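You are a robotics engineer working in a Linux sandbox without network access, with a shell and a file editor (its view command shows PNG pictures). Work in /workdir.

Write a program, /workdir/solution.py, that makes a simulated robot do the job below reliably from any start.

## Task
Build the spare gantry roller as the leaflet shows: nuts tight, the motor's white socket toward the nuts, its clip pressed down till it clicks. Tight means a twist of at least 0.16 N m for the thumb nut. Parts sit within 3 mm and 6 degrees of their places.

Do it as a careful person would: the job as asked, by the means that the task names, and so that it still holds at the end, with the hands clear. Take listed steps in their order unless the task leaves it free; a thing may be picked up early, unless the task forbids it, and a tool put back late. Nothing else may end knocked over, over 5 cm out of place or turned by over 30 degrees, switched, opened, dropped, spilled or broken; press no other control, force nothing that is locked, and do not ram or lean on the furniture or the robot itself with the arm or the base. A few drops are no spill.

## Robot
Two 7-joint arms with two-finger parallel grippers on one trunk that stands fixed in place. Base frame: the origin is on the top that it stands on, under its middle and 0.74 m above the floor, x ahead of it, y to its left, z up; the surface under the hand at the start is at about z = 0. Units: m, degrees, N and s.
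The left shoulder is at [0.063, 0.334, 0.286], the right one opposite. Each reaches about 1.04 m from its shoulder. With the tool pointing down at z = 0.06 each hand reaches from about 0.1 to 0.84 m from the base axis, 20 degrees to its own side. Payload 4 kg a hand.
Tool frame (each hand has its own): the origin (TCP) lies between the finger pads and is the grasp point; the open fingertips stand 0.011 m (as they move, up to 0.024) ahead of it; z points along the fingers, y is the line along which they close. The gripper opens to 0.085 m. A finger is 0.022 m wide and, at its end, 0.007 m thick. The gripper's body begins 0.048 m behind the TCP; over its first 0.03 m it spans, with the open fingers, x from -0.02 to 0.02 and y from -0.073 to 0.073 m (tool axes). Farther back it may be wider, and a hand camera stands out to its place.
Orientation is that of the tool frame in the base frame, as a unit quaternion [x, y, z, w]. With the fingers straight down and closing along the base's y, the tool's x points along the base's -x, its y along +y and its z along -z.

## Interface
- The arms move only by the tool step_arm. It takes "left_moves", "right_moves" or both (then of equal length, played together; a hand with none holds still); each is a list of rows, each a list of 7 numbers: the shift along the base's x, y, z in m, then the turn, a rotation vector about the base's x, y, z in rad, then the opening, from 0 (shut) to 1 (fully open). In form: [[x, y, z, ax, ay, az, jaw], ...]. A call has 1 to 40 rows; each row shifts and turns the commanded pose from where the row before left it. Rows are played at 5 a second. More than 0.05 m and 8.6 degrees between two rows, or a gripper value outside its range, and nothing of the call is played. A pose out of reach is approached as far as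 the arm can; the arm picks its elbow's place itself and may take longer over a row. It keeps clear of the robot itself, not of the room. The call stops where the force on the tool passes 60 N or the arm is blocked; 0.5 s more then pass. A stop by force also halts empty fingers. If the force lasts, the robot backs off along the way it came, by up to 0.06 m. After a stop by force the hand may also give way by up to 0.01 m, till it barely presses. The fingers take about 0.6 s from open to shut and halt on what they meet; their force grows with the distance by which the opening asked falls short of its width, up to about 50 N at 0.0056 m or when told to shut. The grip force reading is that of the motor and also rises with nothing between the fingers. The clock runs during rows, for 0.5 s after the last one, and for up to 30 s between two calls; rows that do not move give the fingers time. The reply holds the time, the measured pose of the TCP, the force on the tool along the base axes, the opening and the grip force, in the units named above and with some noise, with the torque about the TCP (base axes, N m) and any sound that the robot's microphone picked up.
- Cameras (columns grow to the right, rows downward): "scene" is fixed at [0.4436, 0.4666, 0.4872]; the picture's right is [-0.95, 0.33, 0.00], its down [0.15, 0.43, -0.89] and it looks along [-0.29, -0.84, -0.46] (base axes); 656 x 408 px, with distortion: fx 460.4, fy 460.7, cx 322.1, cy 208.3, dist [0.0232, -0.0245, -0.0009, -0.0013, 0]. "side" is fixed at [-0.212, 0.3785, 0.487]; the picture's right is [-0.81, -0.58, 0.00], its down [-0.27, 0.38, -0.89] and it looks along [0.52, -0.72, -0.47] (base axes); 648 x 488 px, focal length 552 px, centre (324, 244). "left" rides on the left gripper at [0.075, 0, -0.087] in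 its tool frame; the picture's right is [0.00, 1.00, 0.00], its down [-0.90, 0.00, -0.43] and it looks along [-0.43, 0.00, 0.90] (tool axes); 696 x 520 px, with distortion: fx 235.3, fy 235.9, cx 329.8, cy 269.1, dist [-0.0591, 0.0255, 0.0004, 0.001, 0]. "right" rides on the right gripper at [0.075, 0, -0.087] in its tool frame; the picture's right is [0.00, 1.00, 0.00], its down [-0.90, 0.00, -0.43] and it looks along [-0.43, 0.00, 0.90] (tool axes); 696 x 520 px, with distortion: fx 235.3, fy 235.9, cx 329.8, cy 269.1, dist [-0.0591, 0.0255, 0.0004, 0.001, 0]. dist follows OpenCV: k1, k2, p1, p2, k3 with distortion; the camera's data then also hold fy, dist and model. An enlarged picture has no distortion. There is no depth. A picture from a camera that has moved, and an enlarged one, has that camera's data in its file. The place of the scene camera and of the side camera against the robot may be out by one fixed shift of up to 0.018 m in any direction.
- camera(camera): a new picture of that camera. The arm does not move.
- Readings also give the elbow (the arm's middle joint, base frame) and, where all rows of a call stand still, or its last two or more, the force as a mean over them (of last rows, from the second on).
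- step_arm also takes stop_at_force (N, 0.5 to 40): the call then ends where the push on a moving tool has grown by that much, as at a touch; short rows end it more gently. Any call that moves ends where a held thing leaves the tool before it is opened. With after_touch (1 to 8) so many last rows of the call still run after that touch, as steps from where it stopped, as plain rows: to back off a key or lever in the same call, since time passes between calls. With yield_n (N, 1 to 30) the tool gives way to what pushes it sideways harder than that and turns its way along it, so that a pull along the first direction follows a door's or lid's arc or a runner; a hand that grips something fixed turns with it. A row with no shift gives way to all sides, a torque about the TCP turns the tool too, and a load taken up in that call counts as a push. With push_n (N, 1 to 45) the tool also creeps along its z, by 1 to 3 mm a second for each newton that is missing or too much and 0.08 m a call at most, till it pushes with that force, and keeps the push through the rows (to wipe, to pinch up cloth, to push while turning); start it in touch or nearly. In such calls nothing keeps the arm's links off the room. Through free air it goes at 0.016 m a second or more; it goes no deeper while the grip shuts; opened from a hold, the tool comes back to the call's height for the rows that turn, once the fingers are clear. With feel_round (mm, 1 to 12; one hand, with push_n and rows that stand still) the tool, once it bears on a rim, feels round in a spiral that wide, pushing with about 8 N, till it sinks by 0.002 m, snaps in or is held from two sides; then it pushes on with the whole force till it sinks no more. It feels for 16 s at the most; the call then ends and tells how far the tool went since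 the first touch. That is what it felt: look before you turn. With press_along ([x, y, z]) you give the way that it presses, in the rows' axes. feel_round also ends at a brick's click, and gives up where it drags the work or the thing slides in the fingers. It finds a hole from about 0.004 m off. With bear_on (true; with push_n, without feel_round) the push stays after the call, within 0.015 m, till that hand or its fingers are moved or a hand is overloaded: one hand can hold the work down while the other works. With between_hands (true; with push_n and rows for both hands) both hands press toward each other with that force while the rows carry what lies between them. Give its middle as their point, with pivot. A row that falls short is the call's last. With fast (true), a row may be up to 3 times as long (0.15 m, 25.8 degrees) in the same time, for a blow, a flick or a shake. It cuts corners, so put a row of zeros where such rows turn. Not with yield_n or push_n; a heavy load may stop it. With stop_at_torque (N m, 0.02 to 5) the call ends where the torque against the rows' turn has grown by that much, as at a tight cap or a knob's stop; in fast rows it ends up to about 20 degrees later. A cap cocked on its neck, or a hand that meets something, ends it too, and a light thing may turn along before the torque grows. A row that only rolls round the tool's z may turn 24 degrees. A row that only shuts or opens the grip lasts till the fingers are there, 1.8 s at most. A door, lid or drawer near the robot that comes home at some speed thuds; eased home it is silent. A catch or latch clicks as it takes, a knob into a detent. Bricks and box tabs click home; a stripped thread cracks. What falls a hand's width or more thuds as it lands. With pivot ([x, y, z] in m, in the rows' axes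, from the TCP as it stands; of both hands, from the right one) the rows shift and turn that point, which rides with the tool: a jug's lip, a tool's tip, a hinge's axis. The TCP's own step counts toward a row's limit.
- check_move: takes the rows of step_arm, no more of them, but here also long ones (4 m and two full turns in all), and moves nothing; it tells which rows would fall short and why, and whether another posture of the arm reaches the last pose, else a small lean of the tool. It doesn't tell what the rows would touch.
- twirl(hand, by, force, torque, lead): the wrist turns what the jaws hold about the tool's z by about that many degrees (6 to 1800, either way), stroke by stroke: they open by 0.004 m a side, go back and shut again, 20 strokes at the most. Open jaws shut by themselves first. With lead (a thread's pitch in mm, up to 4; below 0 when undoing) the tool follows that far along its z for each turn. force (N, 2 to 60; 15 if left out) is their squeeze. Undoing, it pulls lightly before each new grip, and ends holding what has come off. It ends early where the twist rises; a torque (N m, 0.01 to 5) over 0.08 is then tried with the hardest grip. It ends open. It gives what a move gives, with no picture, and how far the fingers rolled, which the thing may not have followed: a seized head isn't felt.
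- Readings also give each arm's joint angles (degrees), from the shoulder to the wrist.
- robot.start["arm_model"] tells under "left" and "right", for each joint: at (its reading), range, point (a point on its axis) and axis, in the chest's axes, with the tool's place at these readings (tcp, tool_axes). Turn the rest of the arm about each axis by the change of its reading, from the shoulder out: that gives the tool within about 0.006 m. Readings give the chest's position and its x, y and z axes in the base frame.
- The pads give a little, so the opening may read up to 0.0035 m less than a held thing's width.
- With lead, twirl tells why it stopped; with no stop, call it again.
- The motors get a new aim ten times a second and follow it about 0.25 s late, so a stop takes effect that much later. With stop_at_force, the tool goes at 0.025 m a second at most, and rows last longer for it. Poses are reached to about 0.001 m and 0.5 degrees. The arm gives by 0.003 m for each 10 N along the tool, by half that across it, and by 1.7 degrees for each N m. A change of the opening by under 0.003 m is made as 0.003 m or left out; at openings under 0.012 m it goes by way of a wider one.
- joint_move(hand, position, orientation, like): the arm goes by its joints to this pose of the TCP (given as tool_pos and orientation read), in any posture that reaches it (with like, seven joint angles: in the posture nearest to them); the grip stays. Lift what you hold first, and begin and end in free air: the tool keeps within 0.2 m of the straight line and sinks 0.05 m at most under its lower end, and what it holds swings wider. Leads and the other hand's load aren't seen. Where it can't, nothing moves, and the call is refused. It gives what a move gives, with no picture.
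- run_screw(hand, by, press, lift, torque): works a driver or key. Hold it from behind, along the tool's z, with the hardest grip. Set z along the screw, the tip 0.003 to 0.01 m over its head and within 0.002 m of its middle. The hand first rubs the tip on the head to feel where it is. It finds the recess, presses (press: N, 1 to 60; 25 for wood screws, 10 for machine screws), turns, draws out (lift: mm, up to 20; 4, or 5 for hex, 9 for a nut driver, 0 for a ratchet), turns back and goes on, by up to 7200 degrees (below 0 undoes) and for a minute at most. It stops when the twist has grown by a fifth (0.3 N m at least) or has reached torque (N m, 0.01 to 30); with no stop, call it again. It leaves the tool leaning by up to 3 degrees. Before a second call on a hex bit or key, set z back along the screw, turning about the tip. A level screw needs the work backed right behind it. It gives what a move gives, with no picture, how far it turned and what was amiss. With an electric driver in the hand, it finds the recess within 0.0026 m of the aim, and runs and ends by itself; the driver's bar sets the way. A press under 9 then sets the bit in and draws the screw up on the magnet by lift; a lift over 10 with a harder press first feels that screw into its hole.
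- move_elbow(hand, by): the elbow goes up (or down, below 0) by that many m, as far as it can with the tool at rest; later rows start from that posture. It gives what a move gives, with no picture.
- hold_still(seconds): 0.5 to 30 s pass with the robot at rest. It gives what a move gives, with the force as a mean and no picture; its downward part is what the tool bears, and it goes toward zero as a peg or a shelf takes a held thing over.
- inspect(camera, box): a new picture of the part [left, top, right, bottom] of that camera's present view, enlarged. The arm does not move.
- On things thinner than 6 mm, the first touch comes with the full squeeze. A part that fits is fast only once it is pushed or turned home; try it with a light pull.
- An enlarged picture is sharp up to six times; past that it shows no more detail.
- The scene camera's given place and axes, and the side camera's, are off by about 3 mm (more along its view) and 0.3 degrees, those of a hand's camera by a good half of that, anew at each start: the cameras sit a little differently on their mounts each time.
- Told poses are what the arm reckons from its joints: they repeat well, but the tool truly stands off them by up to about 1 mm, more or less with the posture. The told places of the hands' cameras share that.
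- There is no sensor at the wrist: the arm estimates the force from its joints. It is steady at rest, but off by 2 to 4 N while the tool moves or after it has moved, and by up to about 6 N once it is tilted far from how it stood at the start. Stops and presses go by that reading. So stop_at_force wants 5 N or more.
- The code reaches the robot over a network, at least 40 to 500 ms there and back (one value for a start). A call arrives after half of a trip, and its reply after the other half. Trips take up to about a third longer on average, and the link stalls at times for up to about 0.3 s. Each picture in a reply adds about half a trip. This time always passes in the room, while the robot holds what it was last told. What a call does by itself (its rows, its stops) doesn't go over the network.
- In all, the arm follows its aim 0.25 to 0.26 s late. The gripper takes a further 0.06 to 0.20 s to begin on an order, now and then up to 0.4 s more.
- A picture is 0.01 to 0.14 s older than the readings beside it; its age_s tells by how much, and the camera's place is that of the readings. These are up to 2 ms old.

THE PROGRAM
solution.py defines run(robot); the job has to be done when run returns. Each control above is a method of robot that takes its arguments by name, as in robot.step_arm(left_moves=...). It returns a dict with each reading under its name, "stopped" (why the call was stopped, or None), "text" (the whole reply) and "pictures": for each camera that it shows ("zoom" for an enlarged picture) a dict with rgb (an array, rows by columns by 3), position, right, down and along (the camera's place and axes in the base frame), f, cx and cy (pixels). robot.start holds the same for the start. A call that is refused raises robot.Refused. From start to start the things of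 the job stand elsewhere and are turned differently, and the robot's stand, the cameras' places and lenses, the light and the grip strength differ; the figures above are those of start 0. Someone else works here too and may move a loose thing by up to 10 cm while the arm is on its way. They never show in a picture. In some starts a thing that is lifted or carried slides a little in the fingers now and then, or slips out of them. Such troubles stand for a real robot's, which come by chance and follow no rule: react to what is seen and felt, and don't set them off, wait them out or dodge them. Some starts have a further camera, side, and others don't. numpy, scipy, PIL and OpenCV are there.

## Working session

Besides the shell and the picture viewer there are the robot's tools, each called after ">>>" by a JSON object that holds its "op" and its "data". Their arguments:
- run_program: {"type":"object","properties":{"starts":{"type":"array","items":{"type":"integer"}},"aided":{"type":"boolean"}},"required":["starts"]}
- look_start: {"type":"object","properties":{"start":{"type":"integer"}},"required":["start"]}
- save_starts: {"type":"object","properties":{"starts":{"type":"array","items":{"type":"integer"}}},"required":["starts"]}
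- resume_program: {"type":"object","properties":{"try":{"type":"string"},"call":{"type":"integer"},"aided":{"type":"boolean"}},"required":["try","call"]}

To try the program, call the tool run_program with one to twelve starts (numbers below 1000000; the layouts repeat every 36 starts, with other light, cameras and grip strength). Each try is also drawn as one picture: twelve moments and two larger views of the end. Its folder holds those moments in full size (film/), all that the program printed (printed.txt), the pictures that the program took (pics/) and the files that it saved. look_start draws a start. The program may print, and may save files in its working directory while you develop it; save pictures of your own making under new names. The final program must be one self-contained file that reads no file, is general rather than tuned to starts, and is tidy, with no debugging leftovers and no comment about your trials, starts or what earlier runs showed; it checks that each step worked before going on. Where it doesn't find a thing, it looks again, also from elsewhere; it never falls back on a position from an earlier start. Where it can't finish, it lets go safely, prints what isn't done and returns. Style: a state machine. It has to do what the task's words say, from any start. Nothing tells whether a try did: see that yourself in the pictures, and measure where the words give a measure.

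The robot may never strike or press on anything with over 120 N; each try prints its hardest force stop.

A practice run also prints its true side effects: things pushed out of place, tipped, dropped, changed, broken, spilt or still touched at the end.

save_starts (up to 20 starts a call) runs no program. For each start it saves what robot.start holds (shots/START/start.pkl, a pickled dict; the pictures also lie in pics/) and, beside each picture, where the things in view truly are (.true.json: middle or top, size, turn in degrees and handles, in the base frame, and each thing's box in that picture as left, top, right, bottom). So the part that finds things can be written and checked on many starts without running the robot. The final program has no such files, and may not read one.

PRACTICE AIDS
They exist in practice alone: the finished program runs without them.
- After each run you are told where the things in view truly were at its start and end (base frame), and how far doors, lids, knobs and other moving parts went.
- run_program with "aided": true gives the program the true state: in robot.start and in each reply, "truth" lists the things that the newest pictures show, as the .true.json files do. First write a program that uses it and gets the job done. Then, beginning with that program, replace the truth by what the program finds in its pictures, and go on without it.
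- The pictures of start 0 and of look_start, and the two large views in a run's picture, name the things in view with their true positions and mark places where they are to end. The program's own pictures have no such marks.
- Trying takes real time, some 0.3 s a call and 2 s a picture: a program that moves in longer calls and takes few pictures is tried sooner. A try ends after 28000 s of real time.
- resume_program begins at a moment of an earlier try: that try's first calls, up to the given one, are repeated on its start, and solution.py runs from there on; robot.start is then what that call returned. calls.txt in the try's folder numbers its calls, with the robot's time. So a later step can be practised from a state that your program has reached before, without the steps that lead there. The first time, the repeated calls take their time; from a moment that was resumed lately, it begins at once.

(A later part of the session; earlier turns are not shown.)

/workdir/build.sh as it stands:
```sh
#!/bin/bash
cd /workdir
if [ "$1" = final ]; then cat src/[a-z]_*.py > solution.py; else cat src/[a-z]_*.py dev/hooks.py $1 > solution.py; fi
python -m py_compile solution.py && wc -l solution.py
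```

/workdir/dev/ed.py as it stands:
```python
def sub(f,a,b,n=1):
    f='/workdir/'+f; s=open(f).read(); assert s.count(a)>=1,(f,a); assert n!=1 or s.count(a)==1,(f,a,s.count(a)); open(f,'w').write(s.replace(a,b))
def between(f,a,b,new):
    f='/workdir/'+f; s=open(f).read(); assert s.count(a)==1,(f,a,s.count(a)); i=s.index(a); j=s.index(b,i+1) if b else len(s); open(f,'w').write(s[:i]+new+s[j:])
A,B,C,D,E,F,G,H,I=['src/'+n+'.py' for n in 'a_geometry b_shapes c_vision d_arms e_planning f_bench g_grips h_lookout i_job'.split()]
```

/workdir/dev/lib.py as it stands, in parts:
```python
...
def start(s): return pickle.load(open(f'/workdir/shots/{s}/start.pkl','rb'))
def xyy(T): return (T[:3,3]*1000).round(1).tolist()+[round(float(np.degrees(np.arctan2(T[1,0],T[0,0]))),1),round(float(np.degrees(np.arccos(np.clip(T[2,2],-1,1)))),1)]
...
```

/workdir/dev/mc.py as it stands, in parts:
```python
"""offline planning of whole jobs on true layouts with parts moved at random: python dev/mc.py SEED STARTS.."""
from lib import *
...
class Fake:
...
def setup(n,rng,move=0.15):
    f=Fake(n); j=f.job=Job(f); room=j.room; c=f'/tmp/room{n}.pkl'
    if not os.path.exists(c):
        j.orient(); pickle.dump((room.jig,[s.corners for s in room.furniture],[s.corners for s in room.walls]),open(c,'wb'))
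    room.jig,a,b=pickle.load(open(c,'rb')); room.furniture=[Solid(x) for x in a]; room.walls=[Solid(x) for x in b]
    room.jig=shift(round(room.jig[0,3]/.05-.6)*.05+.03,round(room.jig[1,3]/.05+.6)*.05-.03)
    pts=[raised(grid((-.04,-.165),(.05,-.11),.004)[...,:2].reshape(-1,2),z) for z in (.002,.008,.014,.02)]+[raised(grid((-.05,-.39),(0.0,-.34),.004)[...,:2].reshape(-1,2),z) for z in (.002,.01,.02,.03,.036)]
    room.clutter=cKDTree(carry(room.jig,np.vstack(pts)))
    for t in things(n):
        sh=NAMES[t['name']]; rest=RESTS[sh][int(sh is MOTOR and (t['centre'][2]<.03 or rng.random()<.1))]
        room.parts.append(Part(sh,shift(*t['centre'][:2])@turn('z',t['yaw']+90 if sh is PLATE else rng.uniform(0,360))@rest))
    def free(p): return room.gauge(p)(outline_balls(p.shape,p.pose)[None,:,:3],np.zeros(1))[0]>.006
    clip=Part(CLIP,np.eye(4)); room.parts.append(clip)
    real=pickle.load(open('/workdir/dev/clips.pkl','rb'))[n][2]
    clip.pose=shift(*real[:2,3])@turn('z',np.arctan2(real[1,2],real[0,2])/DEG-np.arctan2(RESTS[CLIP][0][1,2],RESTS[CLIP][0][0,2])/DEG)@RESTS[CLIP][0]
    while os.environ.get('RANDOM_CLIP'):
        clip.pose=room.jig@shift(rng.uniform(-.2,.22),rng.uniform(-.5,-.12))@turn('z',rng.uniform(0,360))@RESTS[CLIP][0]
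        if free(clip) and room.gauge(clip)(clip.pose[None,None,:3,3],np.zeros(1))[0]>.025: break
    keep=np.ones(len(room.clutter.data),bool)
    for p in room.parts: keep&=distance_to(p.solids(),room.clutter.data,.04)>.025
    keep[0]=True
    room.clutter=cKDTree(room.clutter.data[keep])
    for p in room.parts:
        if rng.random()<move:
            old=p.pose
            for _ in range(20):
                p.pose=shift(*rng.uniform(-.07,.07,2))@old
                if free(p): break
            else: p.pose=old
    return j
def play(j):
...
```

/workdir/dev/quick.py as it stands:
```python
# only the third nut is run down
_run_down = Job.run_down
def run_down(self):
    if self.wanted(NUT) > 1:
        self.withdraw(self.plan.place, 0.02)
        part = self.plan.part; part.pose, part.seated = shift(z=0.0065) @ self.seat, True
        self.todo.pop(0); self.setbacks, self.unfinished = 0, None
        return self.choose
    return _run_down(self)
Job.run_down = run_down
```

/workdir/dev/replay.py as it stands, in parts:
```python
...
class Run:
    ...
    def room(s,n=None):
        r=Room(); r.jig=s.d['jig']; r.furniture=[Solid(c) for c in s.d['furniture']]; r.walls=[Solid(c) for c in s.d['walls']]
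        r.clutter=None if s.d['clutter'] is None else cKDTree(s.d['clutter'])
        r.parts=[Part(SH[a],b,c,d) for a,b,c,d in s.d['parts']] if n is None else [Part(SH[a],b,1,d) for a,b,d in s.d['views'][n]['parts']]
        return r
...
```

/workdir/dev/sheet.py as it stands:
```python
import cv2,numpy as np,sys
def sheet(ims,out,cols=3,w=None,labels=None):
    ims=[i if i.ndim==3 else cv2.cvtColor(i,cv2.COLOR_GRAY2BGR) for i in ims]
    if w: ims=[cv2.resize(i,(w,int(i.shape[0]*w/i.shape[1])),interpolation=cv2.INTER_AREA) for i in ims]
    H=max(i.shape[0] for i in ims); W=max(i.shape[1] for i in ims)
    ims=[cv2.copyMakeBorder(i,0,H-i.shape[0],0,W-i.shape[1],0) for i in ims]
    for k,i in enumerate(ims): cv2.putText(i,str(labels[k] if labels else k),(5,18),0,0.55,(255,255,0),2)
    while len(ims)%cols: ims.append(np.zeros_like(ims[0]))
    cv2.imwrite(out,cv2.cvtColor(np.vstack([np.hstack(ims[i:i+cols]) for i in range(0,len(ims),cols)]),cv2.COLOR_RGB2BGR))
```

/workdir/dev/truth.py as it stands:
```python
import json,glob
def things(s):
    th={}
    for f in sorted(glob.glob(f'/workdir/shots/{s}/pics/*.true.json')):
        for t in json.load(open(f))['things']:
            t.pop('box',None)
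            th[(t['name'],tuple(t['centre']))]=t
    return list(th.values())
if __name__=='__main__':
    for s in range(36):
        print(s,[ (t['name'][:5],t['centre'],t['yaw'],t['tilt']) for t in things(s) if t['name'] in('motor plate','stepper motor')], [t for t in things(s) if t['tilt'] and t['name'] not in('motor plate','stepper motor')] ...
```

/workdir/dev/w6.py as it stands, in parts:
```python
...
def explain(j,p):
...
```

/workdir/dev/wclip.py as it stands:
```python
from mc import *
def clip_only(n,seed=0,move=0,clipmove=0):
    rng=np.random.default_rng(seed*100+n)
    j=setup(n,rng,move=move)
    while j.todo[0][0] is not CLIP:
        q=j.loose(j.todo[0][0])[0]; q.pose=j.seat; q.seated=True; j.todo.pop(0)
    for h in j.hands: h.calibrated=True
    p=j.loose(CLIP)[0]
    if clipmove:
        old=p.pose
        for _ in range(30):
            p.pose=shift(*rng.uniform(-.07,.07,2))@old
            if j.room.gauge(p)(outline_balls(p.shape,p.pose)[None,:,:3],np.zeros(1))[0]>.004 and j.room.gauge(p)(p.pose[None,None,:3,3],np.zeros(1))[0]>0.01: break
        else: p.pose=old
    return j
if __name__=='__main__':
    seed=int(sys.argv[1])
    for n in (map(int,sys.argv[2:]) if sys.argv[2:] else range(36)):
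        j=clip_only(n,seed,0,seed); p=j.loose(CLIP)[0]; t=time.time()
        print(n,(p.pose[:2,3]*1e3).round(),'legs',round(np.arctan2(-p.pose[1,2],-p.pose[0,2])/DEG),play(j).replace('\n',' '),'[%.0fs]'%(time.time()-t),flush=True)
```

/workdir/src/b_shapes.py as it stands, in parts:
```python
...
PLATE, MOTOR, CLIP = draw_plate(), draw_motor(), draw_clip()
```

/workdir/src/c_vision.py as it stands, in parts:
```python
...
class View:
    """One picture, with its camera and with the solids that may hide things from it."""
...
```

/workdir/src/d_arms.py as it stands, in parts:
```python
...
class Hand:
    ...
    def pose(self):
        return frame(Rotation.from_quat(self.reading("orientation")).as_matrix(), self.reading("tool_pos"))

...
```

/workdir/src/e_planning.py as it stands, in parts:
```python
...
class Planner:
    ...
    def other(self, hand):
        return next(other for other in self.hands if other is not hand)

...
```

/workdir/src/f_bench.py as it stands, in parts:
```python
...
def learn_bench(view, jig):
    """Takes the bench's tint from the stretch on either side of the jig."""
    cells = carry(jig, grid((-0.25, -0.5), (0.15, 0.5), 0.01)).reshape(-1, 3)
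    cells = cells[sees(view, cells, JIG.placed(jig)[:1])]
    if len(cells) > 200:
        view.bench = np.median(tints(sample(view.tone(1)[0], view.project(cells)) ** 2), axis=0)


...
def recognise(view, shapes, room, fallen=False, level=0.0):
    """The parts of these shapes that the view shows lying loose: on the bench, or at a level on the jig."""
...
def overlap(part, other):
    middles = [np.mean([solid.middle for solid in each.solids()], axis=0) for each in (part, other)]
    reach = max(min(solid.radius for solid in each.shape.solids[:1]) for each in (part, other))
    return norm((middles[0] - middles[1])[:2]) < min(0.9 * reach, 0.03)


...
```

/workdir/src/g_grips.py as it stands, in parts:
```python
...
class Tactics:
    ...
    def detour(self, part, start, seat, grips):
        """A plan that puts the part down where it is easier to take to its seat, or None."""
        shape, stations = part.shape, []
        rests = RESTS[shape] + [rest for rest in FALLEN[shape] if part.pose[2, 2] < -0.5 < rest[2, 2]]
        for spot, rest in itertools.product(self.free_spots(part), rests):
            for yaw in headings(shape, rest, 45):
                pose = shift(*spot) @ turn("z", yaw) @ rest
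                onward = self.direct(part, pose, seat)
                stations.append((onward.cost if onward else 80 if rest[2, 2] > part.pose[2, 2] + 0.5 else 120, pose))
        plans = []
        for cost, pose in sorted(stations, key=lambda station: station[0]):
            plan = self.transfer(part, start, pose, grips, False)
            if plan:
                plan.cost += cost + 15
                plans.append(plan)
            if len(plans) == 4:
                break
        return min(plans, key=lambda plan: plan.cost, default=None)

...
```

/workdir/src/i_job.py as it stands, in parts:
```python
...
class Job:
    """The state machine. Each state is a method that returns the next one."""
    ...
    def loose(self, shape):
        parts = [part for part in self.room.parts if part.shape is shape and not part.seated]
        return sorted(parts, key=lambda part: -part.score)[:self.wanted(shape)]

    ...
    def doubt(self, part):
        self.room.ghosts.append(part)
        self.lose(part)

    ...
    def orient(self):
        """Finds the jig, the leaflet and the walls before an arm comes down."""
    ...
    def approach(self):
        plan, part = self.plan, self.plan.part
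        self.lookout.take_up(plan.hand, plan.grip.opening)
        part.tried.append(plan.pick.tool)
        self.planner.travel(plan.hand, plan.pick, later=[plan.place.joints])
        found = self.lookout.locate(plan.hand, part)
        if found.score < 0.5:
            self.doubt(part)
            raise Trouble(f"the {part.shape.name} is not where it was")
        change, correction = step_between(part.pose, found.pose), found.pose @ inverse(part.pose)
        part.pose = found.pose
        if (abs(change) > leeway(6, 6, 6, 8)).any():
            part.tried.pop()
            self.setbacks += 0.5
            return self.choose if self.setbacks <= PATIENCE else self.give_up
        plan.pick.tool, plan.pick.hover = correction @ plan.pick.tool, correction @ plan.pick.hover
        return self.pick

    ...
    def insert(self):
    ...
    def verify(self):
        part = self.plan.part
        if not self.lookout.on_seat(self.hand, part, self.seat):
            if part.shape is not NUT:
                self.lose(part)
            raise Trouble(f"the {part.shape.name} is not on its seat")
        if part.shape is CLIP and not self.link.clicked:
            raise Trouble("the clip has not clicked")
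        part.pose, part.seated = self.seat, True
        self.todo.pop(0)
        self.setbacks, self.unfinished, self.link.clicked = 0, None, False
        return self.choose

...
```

View /workdir/view/a.png

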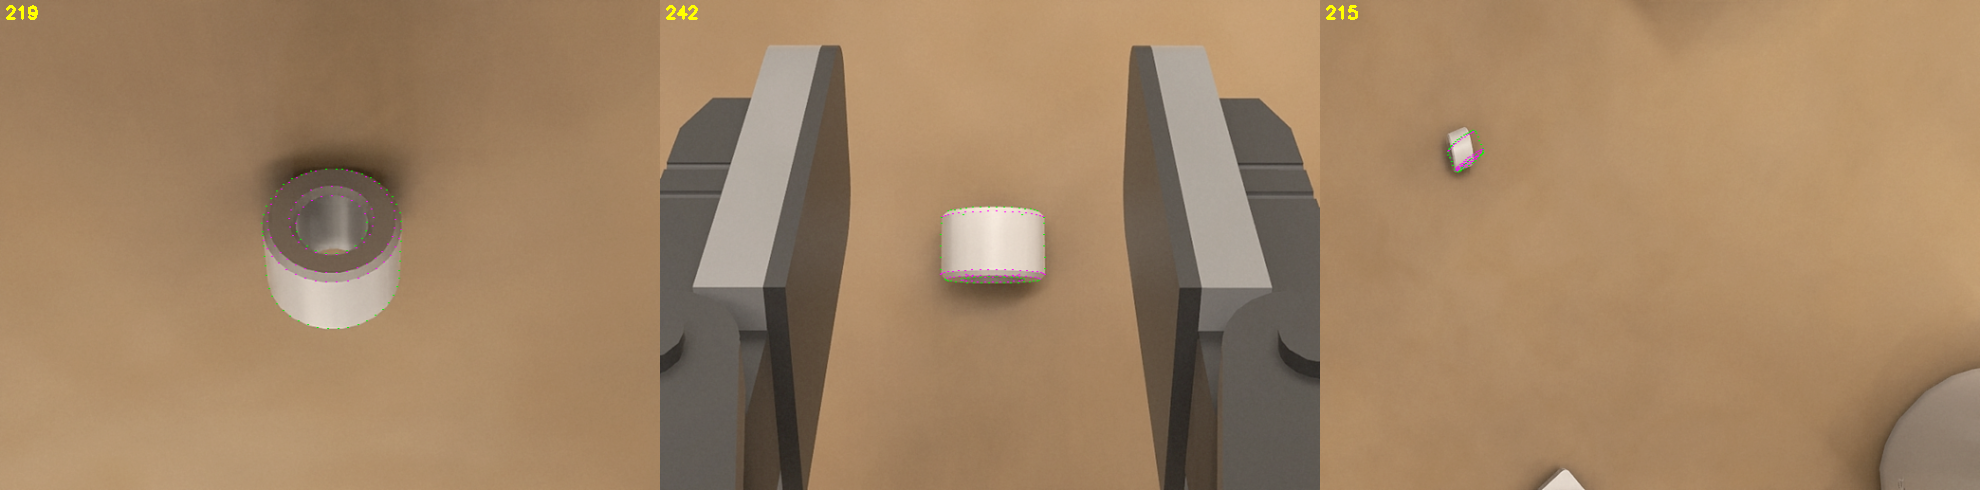

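```bash
cd /workdir; sed -n 125,241p src/c_vision.py; sed -n 1,150p src/b_shapes.py
```

```text
        slope_x, slope_y = np.gradient(image, axis=(0, 1))
        xx, yy, xy = (cv2.GaussianBlur((a * b).sum(-1), (0, 0), 0.7)
                      for a, b in ((slope_x, slope_x), (slope_y, slope_y), (slope_x, slope_y)))
        strength = xx + yy + 0.3 ** 2
        colours = np.moveaxis(likeness(tints(image ** 2) - self.bench), -1, 0)
        return np.concatenate([[(yy - xx) / strength, -2 * xy / strength], colours]) * seen


def search(views, shape, poses, reach, grain, blockers=(), count=1):
    """Slides the shape over level planes, in each of the poses, by up to reach in x and y.

    Returns the best few (score, pose) pairs that lie apart from each other.
    """
    middle = poses[0][:3, 3]
    body = np.vstack([solid.corners for solid in shape.solids])
    height = np.percentile(carry(poses[0], shape.rims[:, :3])[:, 2], 75)
    spans = np.ceil(np.broadcast_to(reach, 2) / grain).astype(int)
    rim = int((1.3 * norm(body).max() + max(norm(pose[:2, 3] - middle[:2]) for pose in poses)) / grain) + 2
    xs, ys = (centre + np.arange(-span - rim, span + rim + 1) * grain for centre, span in zip(middle, spans))
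    rows, columns = 2 * spans + 1
    scores = np.zeros((len(poses), rows, columns), np.float32)
    for view in views:
        layers = view.chart(xs, ys, height, [*view.blockers, *blockers])
        if layers is None:
            continue

        def cells(points):
            flat = view.eye + (points - view.eye) * ((height - view.eye[2]) / (points[:, 2:] - view.eye[2]))
            return (flat[:, :2] - middle[:2]) / grain + rim

        for pose, score in zip(poses, scores):
            points, tangents, weights = shape.edges(pose, view.eye)
            thin = slice(None, None, max(1, len(points) // 90))
            points, tangents, weights = carry(pose, points[thin]), tangents[thin] @ pose[:3, :3].T, weights[thin]
            places = cells(points)
            along = cells(points + 1e-4 * tangents) - places
            angles = 2 * np.arctan2(along[:, 1], along[:, 0])
            spots, colours = shape.colours(pose, view.eye)
            weights = 0.65 * weights / max(weights.sum(), 1)
            terms = [*zip(itertools.repeat(0), places, weights * np.cos(angles)),
                     *zip(itertools.repeat(1), places, weights * np.sin(angles)),
                     *zip(2 + colours, cells(carry(pose, spots)), itertools.repeat(0.35 / max(len(spots), 1)))]
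            for layer, (row, column), weight in terms:
                row, column = int(round(row)), int(round(column))
                if 0 <= row <= 2 * rim and 0 <= column <= 2 * rim:
                    score += np.float32(weight) * layers[layer, row:row + rows, column:column + columns]
    best, which = scores.max(0) / len(views), scores.argmax(0)
    apart = int(0.5 * norm(body).max() / grain) + 1
    found = []
    for _ in range(count):
        row, column = np.unravel_index(best.argmax(), best.shape)
        offset = (np.array([row, column]) - spans) * grain
        found.append((float(best[row, column]), shift(*offset) @ poses[which[row, column]]))
        best[max(row - apart, 0):row + apart + 1, max(column - apart, 0):column + apart + 1] = -1
    return found


@dataclass
class Fit:
    pose: np.ndarray
    support: float = 0.0    # share of the expected edges that the pictures show
    colour: float = 0.0     # share of the patches that have the expected colour
    seen: float = 0.0       # share of the thing's edges that lie in plain view

    @property
    def score(self):
        return self.support * (0.4 + 0.6 * self.colour) * min(1.0, 0.4 + self.seen)


def leeway(sideways, vertical, tilt, yaw):
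    """How far a fit may be expected to move a pose, from millimetres and degrees."""
    return np.array([sideways * MM, sideways * MM, vertical * MM, tilt * DEG, tilt * DEG, yaw * DEG])


def fit(views, shape, guess, slack, reaches, blockers=()):
    """Pulls the shape's edges onto the pictures' edges, within ever smaller reaches (mm)."""
    pose, matches, seen = guess, [], 0.0
    for reach in np.array(reaches) * MM:
        matches, seen = [], 0.0
        for view in views:
            points, tangents, weights = shape.edges(pose, view.eye)
            world = carry(pose, points)
            keep = view.inside(view.project(world), 4)
            keep &= ~hidden(world, view.eye, [*view.blockers, *blockers], -0.3 * MM)
            if keep.sum() >= 8:
                seen = max(seen, weights[keep].sum() / weights.sum())
                matches.append((view, points[keep], weights[keep],
                                *view.match(world[keep], tangents[keep] @ pose[:3, :3].T, reach)))
        for _ in range(3):
            stiffness = np.diag(slack ** -2.0)
            pull = stiffness @ step_between(pose, guess)
            for view, points, weights, places, across, trust in matches:
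                world = carry(pose, points)
                pixels = view.project(world)
                size = view.pixel_size(pose[:3, 3])
                gaps = ((places - pixels) * across).sum(1) * size
                slopes = ((view.project(world + 1e-5 * np.eye(3)[:, None]) - pixels) * across).sum(2).T * size / 1e-5
                slopes = np.c_[slopes, np.cross(world - pose[:3, 3], slopes)]
                spread = max(reach / 3, size / 2)
                firmness = weights * trust / (spread ** 2 + gaps ** 2) * min(1, 60 / len(points))
                stiffness += slopes.T @ (slopes * firmness[:, None])
                pull += slopes.T @ (firmness * gaps)
            pose = nudged(pose, np.linalg.solve(stiffness, pull))
    if not matches:
        return Fit(guess)
    shown, expected, colours = 0.0, 0.0, []
    for view, points, weights, places, across, trust in matches:
        size = view.pixel_size(pose[:3, 3])
        gaps = ((places - view.project(carry(pose, points))) * across).sum(1) * size
        shown += (weights * trust * np.exp(-0.5 * (gaps / np.hypot(0.25 * MM, 0.6 * size)) ** 2)).sum()
        expected += weights.sum()
        spots, wanted = shape.colours(pose, view.eye, [*view.blockers, *blockers])
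        pixels = view.project(carry(pose, spots))
        keep = view.inside(pixels)
        if keep.any():
            colours += list(view.colours_at(pixels[keep], 0.5 * MM / size)[np.arange(keep.sum()), wanted[keep]])
    return Fit(pose, shown / expected, np.mean(colours) if colours else 0.5, seen)


# ---------------------------------------------------------------- drawings of the parts

GREY, BLUE, ORANGE, DARK, WOOD, TABLE = range(6)
UP, DOWN, OUT, IN = (0, 1), (0, -1), (1, 0), (-1, 0)


class Shape:
    """A thing as a camera sees it: edges, coloured patches and convex solids.

    An edge sample lies between two faces. It counts in full where just one of
    them is turned to the camera, and by its crease weight where both are.
    """

    def __init__(self, name, pitch):
        self.name, self.pitch = name, pitch
        self.rims = np.zeros((0, 13))
        self.patches = np.zeros((0, 7))
        self.barrels, self.solids = [], []

    def _add(self, points, tangents, face, other_face, crease):
        columns = [np.broadcast_to(c, points.shape) for c in (points * MM, tangents, face, other_face)]
        self.rims = np.vstack([self.rims, np.c_[np.hstack(columns), np.full(len(points), crease)]])

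    def line(self, start, end, face, other_face=None, crease=1.0):
        start, end = np.array(start, float), np.array(end, float)
        count = max(2, int(norm(end - start) / self.pitch))
        points = start + np.outer((np.arange(count) + 0.5) / count, end - start)
        self._add(points, unit(end - start), face, face if other_face is None else other_face, crease)

    def loop(self, outline, z, face, other_face=None, crease=1.0):
        """A closed edge at height z; the faces' normals are (outward, upward) pairs."""
        sides = np.roll(outline, -1, 0) - outline
        walked = np.r_[0, np.cumsum(norm(sides))]
        count = max(10, int(walked[-1] / self.pitch))
        at = (np.arange(count) + 0.5) * walked[-1] / count
        side = np.searchsorted(walked, at) - 1
        along = unit(sides)[side]
        points = outline[side] + along * (at - walked[side])[:, None]
        faces = [raised(along[:, ::-1] * (out, -out), up) for out, up in (face, other_face or face)]
        self._add(raised(points, z), raised(along, 0), *faces, crease)

    def block(self, outline, z0, z1, top=0.5, bottom=0.5, uprights=None):
        """A prism; top, bottom and uprights are crease weights, None for no such edges."""
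        self.solids.append(prism(outline[::max(1, len(outline) // 16)], z0, z1))
        for z, face, crease in ((z1, UP, top), (z0, DOWN, bottom)):
            if crease is not None:
                self.loop(outline, z, face, OUT, crease)
        if uprights is not None:
            outward = raised(unit(np.roll(outline, -1, 0) - outline)[:, ::-1] * (1, -1), 0)
            for corner, before, after in zip(outline, np.roll(outward, 1, 0), outward):
                self.line((*corner, z0), (*corner, z1), before, after, uprights)

    def barrel(self, radius, z0, z1, x=0.0, y=0.0):
        """A cylinder's two flanks, which wander with the viewpoint."""
        heights = np.linspace(z0, z1, max(3, int((z1 - z0) / self.pitch))) * MM
        self.barrels.append((np.array([x, y]) * MM, radius * MM, heights))

    def paint(self, colour, points, face):
        points = np.asarray(points, float) * MM
        self.patches = np.vstack([self.patches, np.c_[points, np.broadcast_to(face, points.shape),
                                                     np.full(len(points), colour)]])

    def placed(self, pose):
        return [solid.moved(pose) for solid in self.solids]

    def edges(self, pose, eye, blockers=()):
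        """Points, tangents and weights of the edges that the eye sees, in the shape's frame."""
        own_eye = carry(inverse(pose), eye)
        sights = unit(own_eye - self.rims[:, :3])
        facing = sum(((self.rims[:, k:k + 3] * sights).sum(1) > 0.05).astype(int) for k in (6, 9))
        rows = [np.c_[self.rims[:, :6], np.choose(facing, [0.0, 1.0, self.rims[:, 12]])]]
        for middle, radius, heights in self.barrels:
            offset = own_eye[:2] - middle
            if norm(offset) > 0.15 * norm(own_eye):
                bearing, spread = np.arctan2(offset[1], offset[0]), np.arccos(radius / norm(offset))
                for angle in (bearing - spread, bearing + spread):
                    x, y = middle + radius * np.array([np.cos(angle), np.sin(angle)])
                    rows.append([(x, y, z, 0, 0, 1, 1) for z in heights])
        rows = np.vstack(rows)
        rows = rows[rows[:, 6] > 0]
        rows = rows[self._in_sight(rows[:, :3], pose, eye, blockers)]
        return rows[:, :3], rows[:, 3:6], rows[:, 6]

    def colours(self, pose, eye, blockers=()):
        sights = unit(carry(inverse(pose), eye) - self.patches[:, :3])
        rows = self.patches[(self.patches[:, 3:6] * sights).sum(1) > 0.3]
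        rows = rows[self._in_sight(rows[:, :3], pose, eye, blockers)]
        return rows[:, :3], rows[:, 6].astype(int)

    def _in_sight(self, points, pose, eye, blockers):
        free = ~hidden(points, carry(inverse(pose), eye), self.solids, 0.9 * MM)
        return free & ~hidden(carry(pose, points), eye, blockers, -0.3 * MM)


BOLTS = ((0, 42), (0, -42), (-51.5, 0))
PINS = ((26.27, 14), (26.27, -14))
BOLT_TIP, PIN_TIP = 65.6, 49.8
SEAT_X, PLATE_TOP, CLIP_TOP = 47.25, 58.1, 52.3


def draw_board(shape):
    """Origin on the bench between the two side bolts, x toward the motor's end."""
    shape.block(rounded(rectangle(-81.7, 86.3, -85, 85), [12.2] * 4), 0, 12, top=0.7, bottom=0.2)
    shape.paint(WOOD, [(x, y, 12) for x in (-65, -35, 0, 35, 70) for y in (-73, 73)], (0, 0, 1))
    shape.paint(WOOD, [(x, y, 12) for x in (-65, 72) for y in (-47, 47)], (0, 0, 1))
    return shape


def draw_base(shape):
    """The black plate with the bolts and pins, which lies on the board with a little play."""
    corners = [(73.87, -28.14), (73.87, 28.14), (-2.64, 62.34), (-79.08, 0), (-2.64, -62.34)]
    shape.block(rounded(corners, [6.8, 6.8, 18.06, 17.5, 18.06]), 11.6, 14.9, top=0)
    for x, y in BOLTS:
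        shape.solids.append(prism(circle(4, x, y, 8), 15, BOLT_TIP))
        shape.loop(circle(3, x, y), BOLT_TIP, UP)
        shape.barrel(4, 48, 63, x, y)
    for x, y in PINS:
        shape.solids += [prism(circle(5, x, y, 8), 15, 30), prism(circle(2.4, x, y, 8), 30, PIN_TIP)]
        shape.barrel(2.4, 42, 48, x, y)
    shape.paint(DARK, [(x, y, 15) for x in (-25, 0, 45, 62) for y in (-20, 0, 20)], (0, 0, 1))
    return shape


def draw_leaflet():
    """Origin in the middle of the lower edge; only the foot's edges and colours are drawn."""
    leaflet = Shape("leaflet", 5)
    slope = np.array([0.5, 0, 0.866])
    ends = np.array([(0, 210, 1), (0, -210, 1)])
    leaflet.line(*ends, (0, 0, 1))
    for end in ends:
        leaflet.line(end, end + 50 * slope, (0, 0, 1))
    leaflet.solids.append(Solid(np.vstack([ends, ends + 318 * slope, ends + (190, 0, 0)]) * MM))
    leaflet.paint(GREY, [(7, y, 12) for y in np.linspace(-200, 200, 15)], (0, 0, 1))
    leaflet.paint(TABLE, [(-10, y, 0) for y in np.linspace(-200, 200, 11)], (0, 0, 1))
    leaflet.paint(TABLE, [(x, y, 0) for x in (0, 5) for y in (-222, 222)], (0, 0, 1))
    return leaflet


def draw_both_ends(shape, half_height, rims, patches):
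    """Rims as (radius, depth, face, other face, crease) and patches as (colour, radius)."""
    for side in (1, -1):
        for radius, depth, face, other, crease in rims:
            shape.loop(circle(radius), side * (half_height - depth),
                       (face[0], side * face[1]), (other[0], side * other[1]), crease)
        for colour, radius in patches:
            shape.paint(colour, raised(circle(radius, count=10), side * half_height), (0, 0, side))
```

```bash
cd /workdir; sed -n 150,215p src/b_shapes.py; grep -n "Fit(\|\.colours(" src/*.py
```

```text
BEVEL, COUNTERSINK = (0.7, 0.7), (-0.7, 0.7)


def draw_spacer():
    spacer = Shape("spacer", 1.2)
    spacer.solids.append(prism(circle(8, count=12), -5, 5))
    draw_both_ends(spacer, 5, [(8.01, 0.73, BEVEL, OUT, 0.4), (7.3, 0, UP, BEVEL, 0.3),
                               (4.83, 0, UP, COUNTERSINK, 0.4), (4.1, 0.73, COUNTERSINK, IN, 0.8)], [(GREY, 6.2)])
    spacer.barrel(8, -3.5, 3.5)
    for face in raised(circle(1, count=8), 0):
        spacer.paint(GREY, [8 * face], face)
    return spacer


def draw_idler():
    idler = Shape("idler", 1.2)
    idler.solids += [prism(circle(radius, count=12), z0, z1) for radius, z0, z1 in ((9, 4, 6), (6.5, -6, 6), (9, -6, -4))]
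    draw_both_ends(idler, 6, [(9.02, 0, UP, OUT, 0.7), (9.02, 1.2, DOWN, OUT, 0.4), (4.68, 0, UP, UP, 0.6),
                              (4.07, 0, UP, UP, 0.6), (2.5, 0, UP, IN, 1.5)], [(GREY, 7), (GREY, 3.4)])
    return idler


def draw_wheel():
    wheel = Shape("wheel", 2)
    wheel.solids += [prism(circle(radius, count=16), z0, z1)
                     for radius, z0, z1 in ((17, 4.5, 7), (13, -7, 7), (17, -7, -4.5))]
    draw_both_ends(wheel, 7, [(17, 0.81, BEVEL, OUT, 0.3), (16.35, 0, UP, BEVEL, 0.2), (10.5, 0, UP, UP, 1),
                              (9.25, 0.64, UP, UP, 1), (5.97, 0.47, UP, UP, 0.7)], [(ORANGE, 13), (ORANGE, 15), (DARK, 7.5)])
    for face in raised(circle(1, count=8), 0):
        wheel.paint(ORANGE, [14 * face], face)
    return wheel


def draw_nut():
    """The knob with its ten lobes is at +z, the narrow boss at -z."""
    nut = Shape("nut", 1.2)
    nut.solids += [prism(circle(14, count=16), -1.5, 8), prism(circle(9, count=12), -9, -1.5)]
    lobes = circle(13.82 - 0.68 * np.cos(np.arange(120) * np.pi / 6), count=120)
    nut.loop(lobes, 7.5, UP, OUT, 0.1)
    nut.loop(lobes, -1.5, DOWN, OUT, 0.1)
    nut.loop(circle(9), -9, DOWN, OUT, 0.2)
    draw_both_ends(nut, 9, [(6.93, 0, UP, UP, 1), (4.43, 0, UP, COUNTERSINK, 0.7), (3.72, 0.8, COUNTERSINK, IN, 0.3)],
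                   [(ORANGE, 5.7)])
    nut.paint(BLUE, raised(circle(10, count=12), 9), (0, 0, 1))
    nut.paint(BLUE, raised(circle(11.5, count=12), -2), (0, 0, -1))
    for face in raised(circle(1, count=8), 0):
        nut.paint(BLUE, [13.8 * face + (0, 0, 3)], face)
    return nut


def draw_plate():
    """Origin on the top face, between the side holes; axes as on the jig."""
    plate = Shape("plate", 3)
    corners = [(73.45, -27.8), (73.45, 27.8), (-2.7, 61.76), (-78.4, 0), (-2.7, -61.76)]
    plate.block(rounded(corners, [6.7, 6.7, 17.05, 16.8, 17.05]), -8.2, 0, top=0.4, bottom=0.4)
    for x, y in BOLTS:
        plate.loop(circle(4.48, x, y), 0, UP, UP, 1.5)
    plate.loop(circle(11.6, SEAT_X, 0), 0, UP, UP, 0.7)
    plate.loop(rounded(rectangle(SEAT_X - 24.6, SEAT_X + 24.6, -28.55, 28.55), [3] * 4), 9, UP, OUT, 0.6)
    for side in (1, -1):
        near, far = sorted(SEAT_X + side * np.array([21.45, 24.6]))
        plate.solids.append(box(near, far, -28.5, 28.5, -2, 9))
        plate.solids.append(box(SEAT_X - 24.6, SEAT_X + 24.6, *sorted((side * 25.2, side * 28.5)), -2, 9))
        plate.line((SEAT_X + side * 21.45, -20, 9), (SEAT_X + side * 21.45, 20, 9), (0, 0, 1), crease=0.6)
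        plate.line((SEAT_X - 9, side * 25.2, 9), (SEAT_X + 9, side * 25.2, 9), (0, 0, 1), crease=0.6)
src/c_vision.py:162:            spots, colours = shape.colours(pose, view.eye)
src/c_vision.py:229:        return Fit(guess)
src/c_vision.py:236:        spots, wanted = shape.colours(pose, view.eye, [*view.blockers, *blockers])
src/c_vision.py:241:    return Fit(pose, shown / expected, np.mean(colours) if colours else 0.5, seen)
```

```bash
cd /workdir/dev; python - <<'E'
import sys; sys.path.insert(0,'/workdir/dev')
from ed import *
sub(G,'''                stations.append((onward.cost if onward else 80 if rest[2, 2] > part.pose[2, 2] + 0.5 else 120, pose))''',
'''                uncertain = (80 if rest[2, 2] > part.pose[2, 2] + 0.5 else 120) + self.planner.dice.uniform(0, 20)
                stations.append((onward.cost if onward else uncertain, pose))''')
sub(I,'''        if found.score < 0.5:
            self.doubt(part)''','''        if found.score < 0.5 and found.support * found.seen < 0.7:
            self.doubt(part)''')
sub(I,'''        part.pose, part.seated = self.seat, True
        self.todo.pop(0)''','''        part.pose, part.seated = self.seat, True
        self.room.parts = [other for other in self.room.parts if other.seated or not overlap(other, part)]
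        self.todo.pop(0)''')
E
cat > motors.py <<'E'
from lib import *
from mc import Fake
out={}
for n in (7,12,26):
    j=Job(Fake(n)); j.orient(); best=None
    for name,pic in j.link.robot.start['pictures'].items():
        v=View(pic); learn_bench(v,j.room.jig)
        for p in recognise(v,[MOTOR],j.room,True):
            print(n,name,round(p.score,2),xyy(p.pose),p.pose[:3,2].round(2),p.pose[:3,0].round(2))
            if best is None or p.score>best[0]: best=(round(p.score,2),name,p.pose)
    out[n]=best; print([ (t['centre'],t['yaw']) for t in things(n) if 'stepper' in t['name']])
pickle.dump(out,open('/workdir/dev/motors.pkl','wb'))
E
python motors.py
```

```text
7 side 0.41 [282.9, -52.2, 47.9, 69.3, 180.0] [ 0.  0. -1.] [0.35 0.94 0.  ]
[([0.272, -0.372, 0.024], 127.0)]
[([0.403, -0.274, 0.024], -3.0)]
26 scene 0.53 [182.2, -371.2, 20.6, -118.2, 90.1] [-0.8  0.6 -0. ] [-0.   -0.01 -1.  ]
[([0.184, -0.369, 0.024], 54.0)]
```

```bash
cd /workdir/dev; python - <<'E'
import sys; sys.path.insert(0,'/workdir/dev')
from ed import *
sub('dev/mc.py',"""t['yaw']+90 if sh is PLATE else rng.uniform(0,360))""","""t['yaw']+90 if sh is PLATE else t['yaw']-90 if sh is MOTOR and t['centre'][2]<.03 else rng.uniform(0,360))""")
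E
cat > wmot.py <<'E'
from mc import *
from w6 import explain
for n in (7,12,26):
    j=setup(n,np.random.default_rng(n+500),move=0)
    while j.todo[0][0] is not MOTOR:
        q=j.loose(j.todo[0][0])[0]; q.pose=j.seat; q.seated=True; j.todo.pop(0)
    for h in j.hands: h.calibrated=True
    p=j.loose(MOTOR)[0]; print(n,p.pose[:3,2].round(2),p.pose[:3,0].round(2),xyy(p.pose))
    if n==26: explain(j,p)
    print(play(j))
E
python wmot.py
```

```text
7 [-0.8 -0.6  0. ] [-0. -0. -1.] [272.0, -372.0, 21.0, -171.9, 90.0]
motor/l/p105/c58/ASIDE/3s
12 [0.05 1.   0.  ] [ 0.  0. -1.] [403.0, -274.0, 21.0, 58.1, 90.0]

26 [-0.81  0.59  0.  ] [-0.  0. -1.] [184.0, -369.0, 21.0, 115.1, 90.0]
[(array([ 0.74, -2.02, -0.  ]), array([1.25, 1.98, 2.  ])), (array([-1.23, -1.13, -0.  ]), array([ 1.77, -0.62,  2.  ]))]
p-135 lean 45 hc inf | left none span 872 | right slack 17 free 37 ball 4 True
p-120 lean 30 hc 0.0 | left none span 816 | right slack 5 free 37 ball 4 True
p-105 lean 15 hc 0.0 | left none span 755 | right none span 195
p-90 lean 0 hc inf | left slack 26 free -20 ball 10 True | right none span 124
p-75 lean 15 hc inf | left slack 35 free -62 ball 10 True | right none span 71
p-60 lean 30 hc inf | left slack 36 free -57 ball 13 True | right none span 79
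p-45 lean 45 hc inf | left slack 52 free -29 ball 11 True | right none span 142
p45 lean 45 hc inf | left slack 30 free -29 ball 11 True | right none span 142
p60 lean 30 hc inf | left slack 65 free -57 ball 13 True | right none span 79
p75 lean 15 hc inf | left slack 35 free -62 ball 10 True | right none span 71
p90 lean 0 hc inf | left slack 26 free -20 ball 10 True | right none span 124
p105 lean 15 hc inf | left none span 755 | right none span 195
p120 lean 30 hc 3.1 | left none span 816 | right slack 5 free 37 ball 4 True
p135 lean 45 hc 0.3 | left none span 872 | right slack 5 free 37 ball 4 True
motor/r/p120/c67/ASIDE/3s clip/r/p90/c47/ASIDE/2s
```

```bash
cd /workdir; ./build.sh dev/quick.py
```

```text
2350 solution.py
```

>>> {"op": "run_program", "data": {"starts": [26,6]}}

```text
start 26: the program ran to its end; ended at 695 s after 341 calls; force stops 0; side effects: none; picture: runs/027_start26/film.png
truly, at the start (base frame, m): spacer middle [0.415, 0.114, 0.005], turned -174.0 degrees; spacer middle [0.12, 0.13, 0.005], turned -9.0 degrees; grooved wheel middle [0.286, 0.176, 0.007], turned -176.0 degrees; spacer middle [0.243, 0.243, 0.005], turned -175.0 degrees; spacer middle [0.386, 0.199, 0.005], turned 70.0 degrees; grooved wheel middle [0.022, 0.208, 0.007], turned 166.0 degrees; spacer middle [0.362, 0.107, 0.005], turned -114.0 degrees; spacer middle [0.295, 0.068, 0.005], turned -132.0 degrees; grooved wheel middle [0.329, 0.333, 0.007], turned 31.0 degrees; belt idler middle [0.182, 0.072, 0.006], turned -17.0 degrees; belt idler middle [0.385, 0.16, 0.006], turned -156.0 degrees; motor plate middle [0.216, -0.236, 0.022], turned -40.0 degrees; stepper motor middle [0.184, -0.369, 0.024], turned 54.0 degrees; thumb nut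 middle [0.494, -0.309, 0.009], turned -139.0 degrees; thumb nut middle [0.164, 0.022, 0.009], turned -117.0 degrees; thumb nut middle [0.373, -0.17, 0.009], turned -47.0 degrees
truly, at the end (base frame, m): spacer middle [0.23, -0.029, 0.021], turned -156.0 degrees; spacer middle [0.282, 0.012, 0.045], turned -40.0 degrees; grooved wheel middle [0.282, 0.012, 0.033], turned -179.0 degrees; spacer middle [0.23, -0.029, 0.045], turned 162.0 degrees; spacer middle [0.28, -0.071, 0.045], turned 85.0 degrees; spacer middle [0.28, -0.072, 0.021], turned -116.0 degrees; spacer middle [0.282, 0.012, 0.021], turned -134.0 degrees; grooved wheel middle [0.23, -0.029, 0.033], turned 27.0 degrees; belt idler middle [0.308, -0.016, 0.037], turned -29.0 degrees; belt idler middle [0.307, -0.044, 0.037], turned 177.0 degrees; motor plate middle [0.284, -0.03, 0.061], turned -91.0 degrees; stepper motor middle [0.325, -0.031, 0.067], turned -91.0 degrees; thumb nut middle [0.23, -0.029, 0.067], turned -158.0 degrees; thumb nut middle [0.282, 0.012, 0.073], turned 120.0 degrees; thumb nut middle [0.281, -0.072, 0.073], turned -122.0 degrees; motor clip middle [0.329, -0.031, 0.083], turned 89.0 degrees
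bring: the right arm was stopped: stopped (right hand): the held thing left the tool; the commanded pose is now the measured one
The gantry roller is built.

start 6: the program ran to its end; ended at 757 s after 392 calls; force stops 0; side effects: none; picture: runs/027_start6/film.png
truly, at the start (base frame, m): spacer middle [0.175, -0.001, 0.005], turned 73.0 degrees; spacer middle [0.145, 0.066, 0.005], turned -47.0 degrees; grooved wheel middle [0.097, 0.228, 0.007], turned -19.0 degrees; spacer middle [0.366, 0.093, 0.005], turned -129.0 degrees; spacer middle [0.167, 0.132, 0.005], turned 68.0 degrees; grooved wheel middle [0.232, 0.313, 0.007], turned 7.0 degrees; spacer middle [0.303, 0.086, 0.005], turned -106.0 degrees; spacer middle [0.323, 0.188, 0.005], turned 107.0 degrees; grooved wheel middle [0.37, 0.153, 0.007], turned -15.0 degrees; belt idler middle [0.381, 0.032, 0.006], turned -28.0 degrees; belt idler middle [0.398, 0.248, 0.006], turned -85.0 degrees; motor plate middle [0.369, -0.206, 0.022], turned -102.0 degrees; stepper motor middle [0.463, -0.345, 0.038], turned -74.0 degrees; thumb nut middle [0.151, -0.052, 0.009], turned -21.0 degrees; thumb nut middle [0.471, -0.41, 0.009], turned -123.0 degrees; thumb nut middle [0.413, -0.461, 0.009], turned -156.0 degrees
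truly, at the end (base frame, m): spacer middle [0.281, -0.072, 0.021], turned 67.0 degrees; spacer middle [0.281, 0.013, 0.045], turned -58.0 degrees; grooved wheel middle [0.281, -0.072, 0.033], turned 12.0 degrees; spacer middle [0.23, -0.029, 0.021], turned -104.0 degrees; spacer middle [0.281, -0.072, 0.045], turned 36.0 degrees; grooved wheel middle [0.23, -0.029, 0.033], turned 6.0 degrees; spacer middle [0.282, 0.012, 0.021], turned -114.0 degrees; spacer middle [0.23, -0.029, 0.045], turned 115.0 degrees; grooved wheel middle [0.282, 0.012, 0.033], turned -30.0 degrees; belt idler middle [0.308, -0.016, 0.037], turned 25.0 degrees; belt idler middle [0.307, -0.044, 0.037], turned -156.0 degrees; motor plate middle [0.284, -0.03, 0.061], turned -90.0 degrees; stepper motor middle [0.327, -0.03, 0.067], turned -90.0 degrees; thumb nut middle [0.282, 0.012, 0.073], turned -112.0 degrees; thumb nut middle [0.281, -0.072, 0.073], turned -130.0 degrees; thumb nut middle [0.23, -0.029, 0.067], turned 54.0 degrees
pick: the right arm was stopped: stopped in row 6 (right hand): the held thing left the tool; the commanded pose is now the measured one
start_nut: the nut is not on the bolt's tip
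bring: no clear route for the right arm
bring: the right arm was stopped: stopped (right hand): the arm was blocked (upper arm on something outside); the commanded pose is now the measured one
bring: no clear route for the right arm
bring: no clear route for the right arm
bring: no clear route for the right arm
bring: no clear route for the right arm
The gantry roller is built.
```

```bash
cd /workdir; dev/sum.sh 027_start26 027_start6
```

```text
--- /workdir/runs/027_start26
#27 idler/r/p0/c8 #40 idler/r/p0/c7 #52 spacer/r/p0/c16 #64 spacer/r/p0/c9 #76 spacer/r/p0/c10 #88 wheel/r/p0/c4 #101 wheel/r/p-15/c12 #113 wheel/r/p0/c8 #125 spacer/r/p0/c15 #138 spacer/r/p0/c18 
#144 t285.9 r268 heard: thud STOP:stopped (right hand): t
#144 t285.9 r268 TROUBLE in bring : the right arm was stopped: stopped (right hand): the held thing left the tool; the commanded pose is now the measured one
#145 t287.1 r269 == seek
#149 spacer/r/p0/c16 #162 spacer/r/p0/c18 #174 plate/r/p-30/c13 #187 nut/r/p0/c6 #200 nut/r/p0/c7 #213 nut/r/p0/c6 #278 motor/r/p120/c64 ASIDE (held motor [-2.4  0.   3.9 -0.1  2.5 -0.1] sup0.79 col1.00 seen0.75) #289 motor/r/p45/c30 #302 clip/r/p-90/c48 ASIDE #315 clip/r/p-45/c28 
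#320 t653.5 r1249 REFUSED joint_move was refused: it found no way there; nothing moved [0.31328524386576184, -0.030369340643390107, 0.21815576591173597] [ 82.  16.  -2.
#321 t655.1 r1250 REFUSED joint_move was refused: it found no way there; nothing moved [0.31328524386576206, -0.03036934064338971, 0.17815576591173635] [ 83.  22.  -1. 
(held clip [-1.5  0.   3.  -0.1 -3.1 -0.1] sup0.78 col0.98 seen1.00) 
#335 t690.7 r1342 heard: snap
#338 t693.9 r1353 == finish
 #339 t695.4 r1353
--- /workdir/runs/027_start6
#36 idler/r/p0/c13 #49 idler/r/p0/c9 
#54 t132.8 r131 TROUBLE in pick : the right arm was stopped: stopped in row 6 (right hand): the held thing left the tool; the commanded pose is now the measured one
#56 t135.3 r133 == seek
#66 idler/r/p0/c8 #79 spacer/r/p0/c8 #91 spacer/r/p0/c10 #103 spacer/r/p0/c10 #115 wheel/r/p0/c4 #128 wheel/r/p-15/c10 #140 wheel/r/p0/c7 #152 spacer/r/p0/c15 #165 spacer/r/p0/c15 #177 spacer/r/p0/c17 #189 plate/r/p15/c11 (seat [0. 0. 0. 0. 0. 0.] sup0.00 seen0.00) #202 nut/r/p0/c7 
#212 t398.5 r424 TROUBLE in start_nut : the nut is not on the bolt's tip
#213 nut/r/p0/c5 (held nut [-0.   0.  -3.3 -0.1 -0.4 -0. ] sup0.79 col0.82 seen0.89) #220 nut/r/p0/c7 #233 nut/r/p0/c7 #303 motor/r/p0/c7 #316 clip/r/p45/c108 ASIDE 
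#322 t635.5 r1283 REFUSED joint_move was refused: it found no way there; nothing moved [0.4241341191625271, 0.012645198385474198, 0.18401404532135013] [ 58.  35. -15. 1
#323 t637.2 r1285 REFUSED joint_move was refused: it found no way there; nothing moved [0.5599366480157966, -0.22573276130674916, 0.20760545485351872] [ 25.  33. -18. 1
#324 t638.9 r1287 REFUSED joint_move was refused: it found no way there; nothing moved [0.300022239341987, -0.33873525540027916, 0.17950668699399458] [ 17.  38. -40. 12
#325 t640.5 r1289 TROUBLE in bring : no clear route for the right arm
#325 clip/r/p45/c94 ASIDE 
#325 t640.5 r1289 REFUSED joint_move was refused: it found no way there; nothing moved [0.4231568872730008, 0.01336485262869637, 0.16665648063032495] [ 52.  40. -21.  9
#325 t640.5 r1289 REFUSED joint_move was refused: it found no way there; nothing moved [0.4079520965884953, -0.15908419202256469, 0.1829569356663927] [ 18.  40. -49. 10
#326 t644.5 r1295 TROUBLE in bring : the right arm was stopped: stopped (right hand): the arm was blocked (upper arm on something outside); the commanded pose is now th
#326 clip/r/p45/c109 ASIDE 
#326 t644.5 r1295 REFUSED joint_move was refused: it found no way there; nothing moved [0.39948342282808486, -0.19898726744486675, 0.17365523292213134] [  2.  31. -48. 
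#326 t644.5 r1295 REFUSED joint_move was refused: it found no way there; nothing moved [0.4112232663754131, -0.4653016198994388, 0.2515515470949218] [-23.  29. -53. 116
#327 t651.4 r1302 REFUSED joint_move was refused: it found no way there; nothing moved [0.3501445664636866, 0.19944039067275865, 0.10734928004735868] [  81.   50.   -2.
#327 t651.4 r1302 TROUBLE in bring : no clear route for the right arm
#327 clip/r/p45/c120 ASIDE 
#327 t651.4 r1302 REFUSED joint_move was refused: it found no way there; nothing moved [0.3501445664636866, 0.19944039067275865, 0.10734928004735868] [  81.   50.   -2.
#327 t651.4 r1302 REFUSED joint_move was refused: it found no way there; nothing moved [0.3501445664636866, 0.19944039067275865, 0.10734928004735868] [  81.   50.   -2.
#334 clip/r/p-45/c29 
#341 t688.5 r1334 REFUSED joint_move was refused: it found no way there; nothing moved [0.3129603548242014, -0.030435836256238857, 0.218310946161689] [ 82.  16.  -2. 12
#342 t690.0 r1336 REFUSED joint_move was refused: it found no way there; nothing moved [0.3129603548242014, -0.030435836256238857, 0.218310946161689] [ 82.  16.  -2. 12
#343 t691.4 r1337 REFUSED joint_move was refused: it found no way there; nothing moved [0.3449026290518557, 0.14223122090207138, 0.19164653682985633] [ 55.  23. -10. 12
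#343 t691.4 r1337 TROUBLE in bring : no clear route for the right arm
#343 clip/r/p-45/c17 
#343 t691.4 r1337 REFUSED joint_move was refused: it found no way there; nothing moved [0.4911209812979951, 0.31473724791044955, 0.2842104692690478] [ 37.  40. -24.  85
#344 t695.5 r1343 REFUSED joint_move was refused: it found no way there; nothing moved [0.42994340053577473, 0.32240030936105346, 0.39074730968477467] [ 41.  31. -33.  
#346 t698.5 r1346 REFUSED joint_move was refused: it found no way there; nothing moved [0.5530978272793858, 0.08713002504951563, 0.30972703754986985] [ 58.  31.   7.  7
#346 t698.5 r1346 TROUBLE in bring : no clear route for the right arm
#346 clip/r/p-45/c32 
#346 t698.5 r1346 REFUSED joint_move was refused: it found no way there; nothing moved [0.6292315243859197, -0.06304388691524762, 0.49683820915106824] [ 39.  13.   3.  
#346 t698.5 r1346 REFUSED joint_move was refused: it found no way there; nothing moved [0.6250503498774257, 0.12598919894092664, 0.46620820211935676] [  55.   21.   12.
#346 t698.5 r1346 REFUSED joint_move was refused: it found no way there; nothing moved [0.6027524201479408, 0.1757588690464701, 0.438660033108662] [  52.   23.    5.   
#346 t698.5 r1346 TROUBLE in bring : no clear route for the right arm
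#346 clip/r/p-45/c53 ASIDE (held clip [-5.5  0.1  4.6  0.  -5.3 -0. ] sup0.83 col1.00 seen0.95) #351 clip/r/p-45/c24 
#369 t752.7 r1448 heard: snap / hardest press of base, tru
#372 t756.0 r1461 == finish
 #373 t757.4 r1462
```

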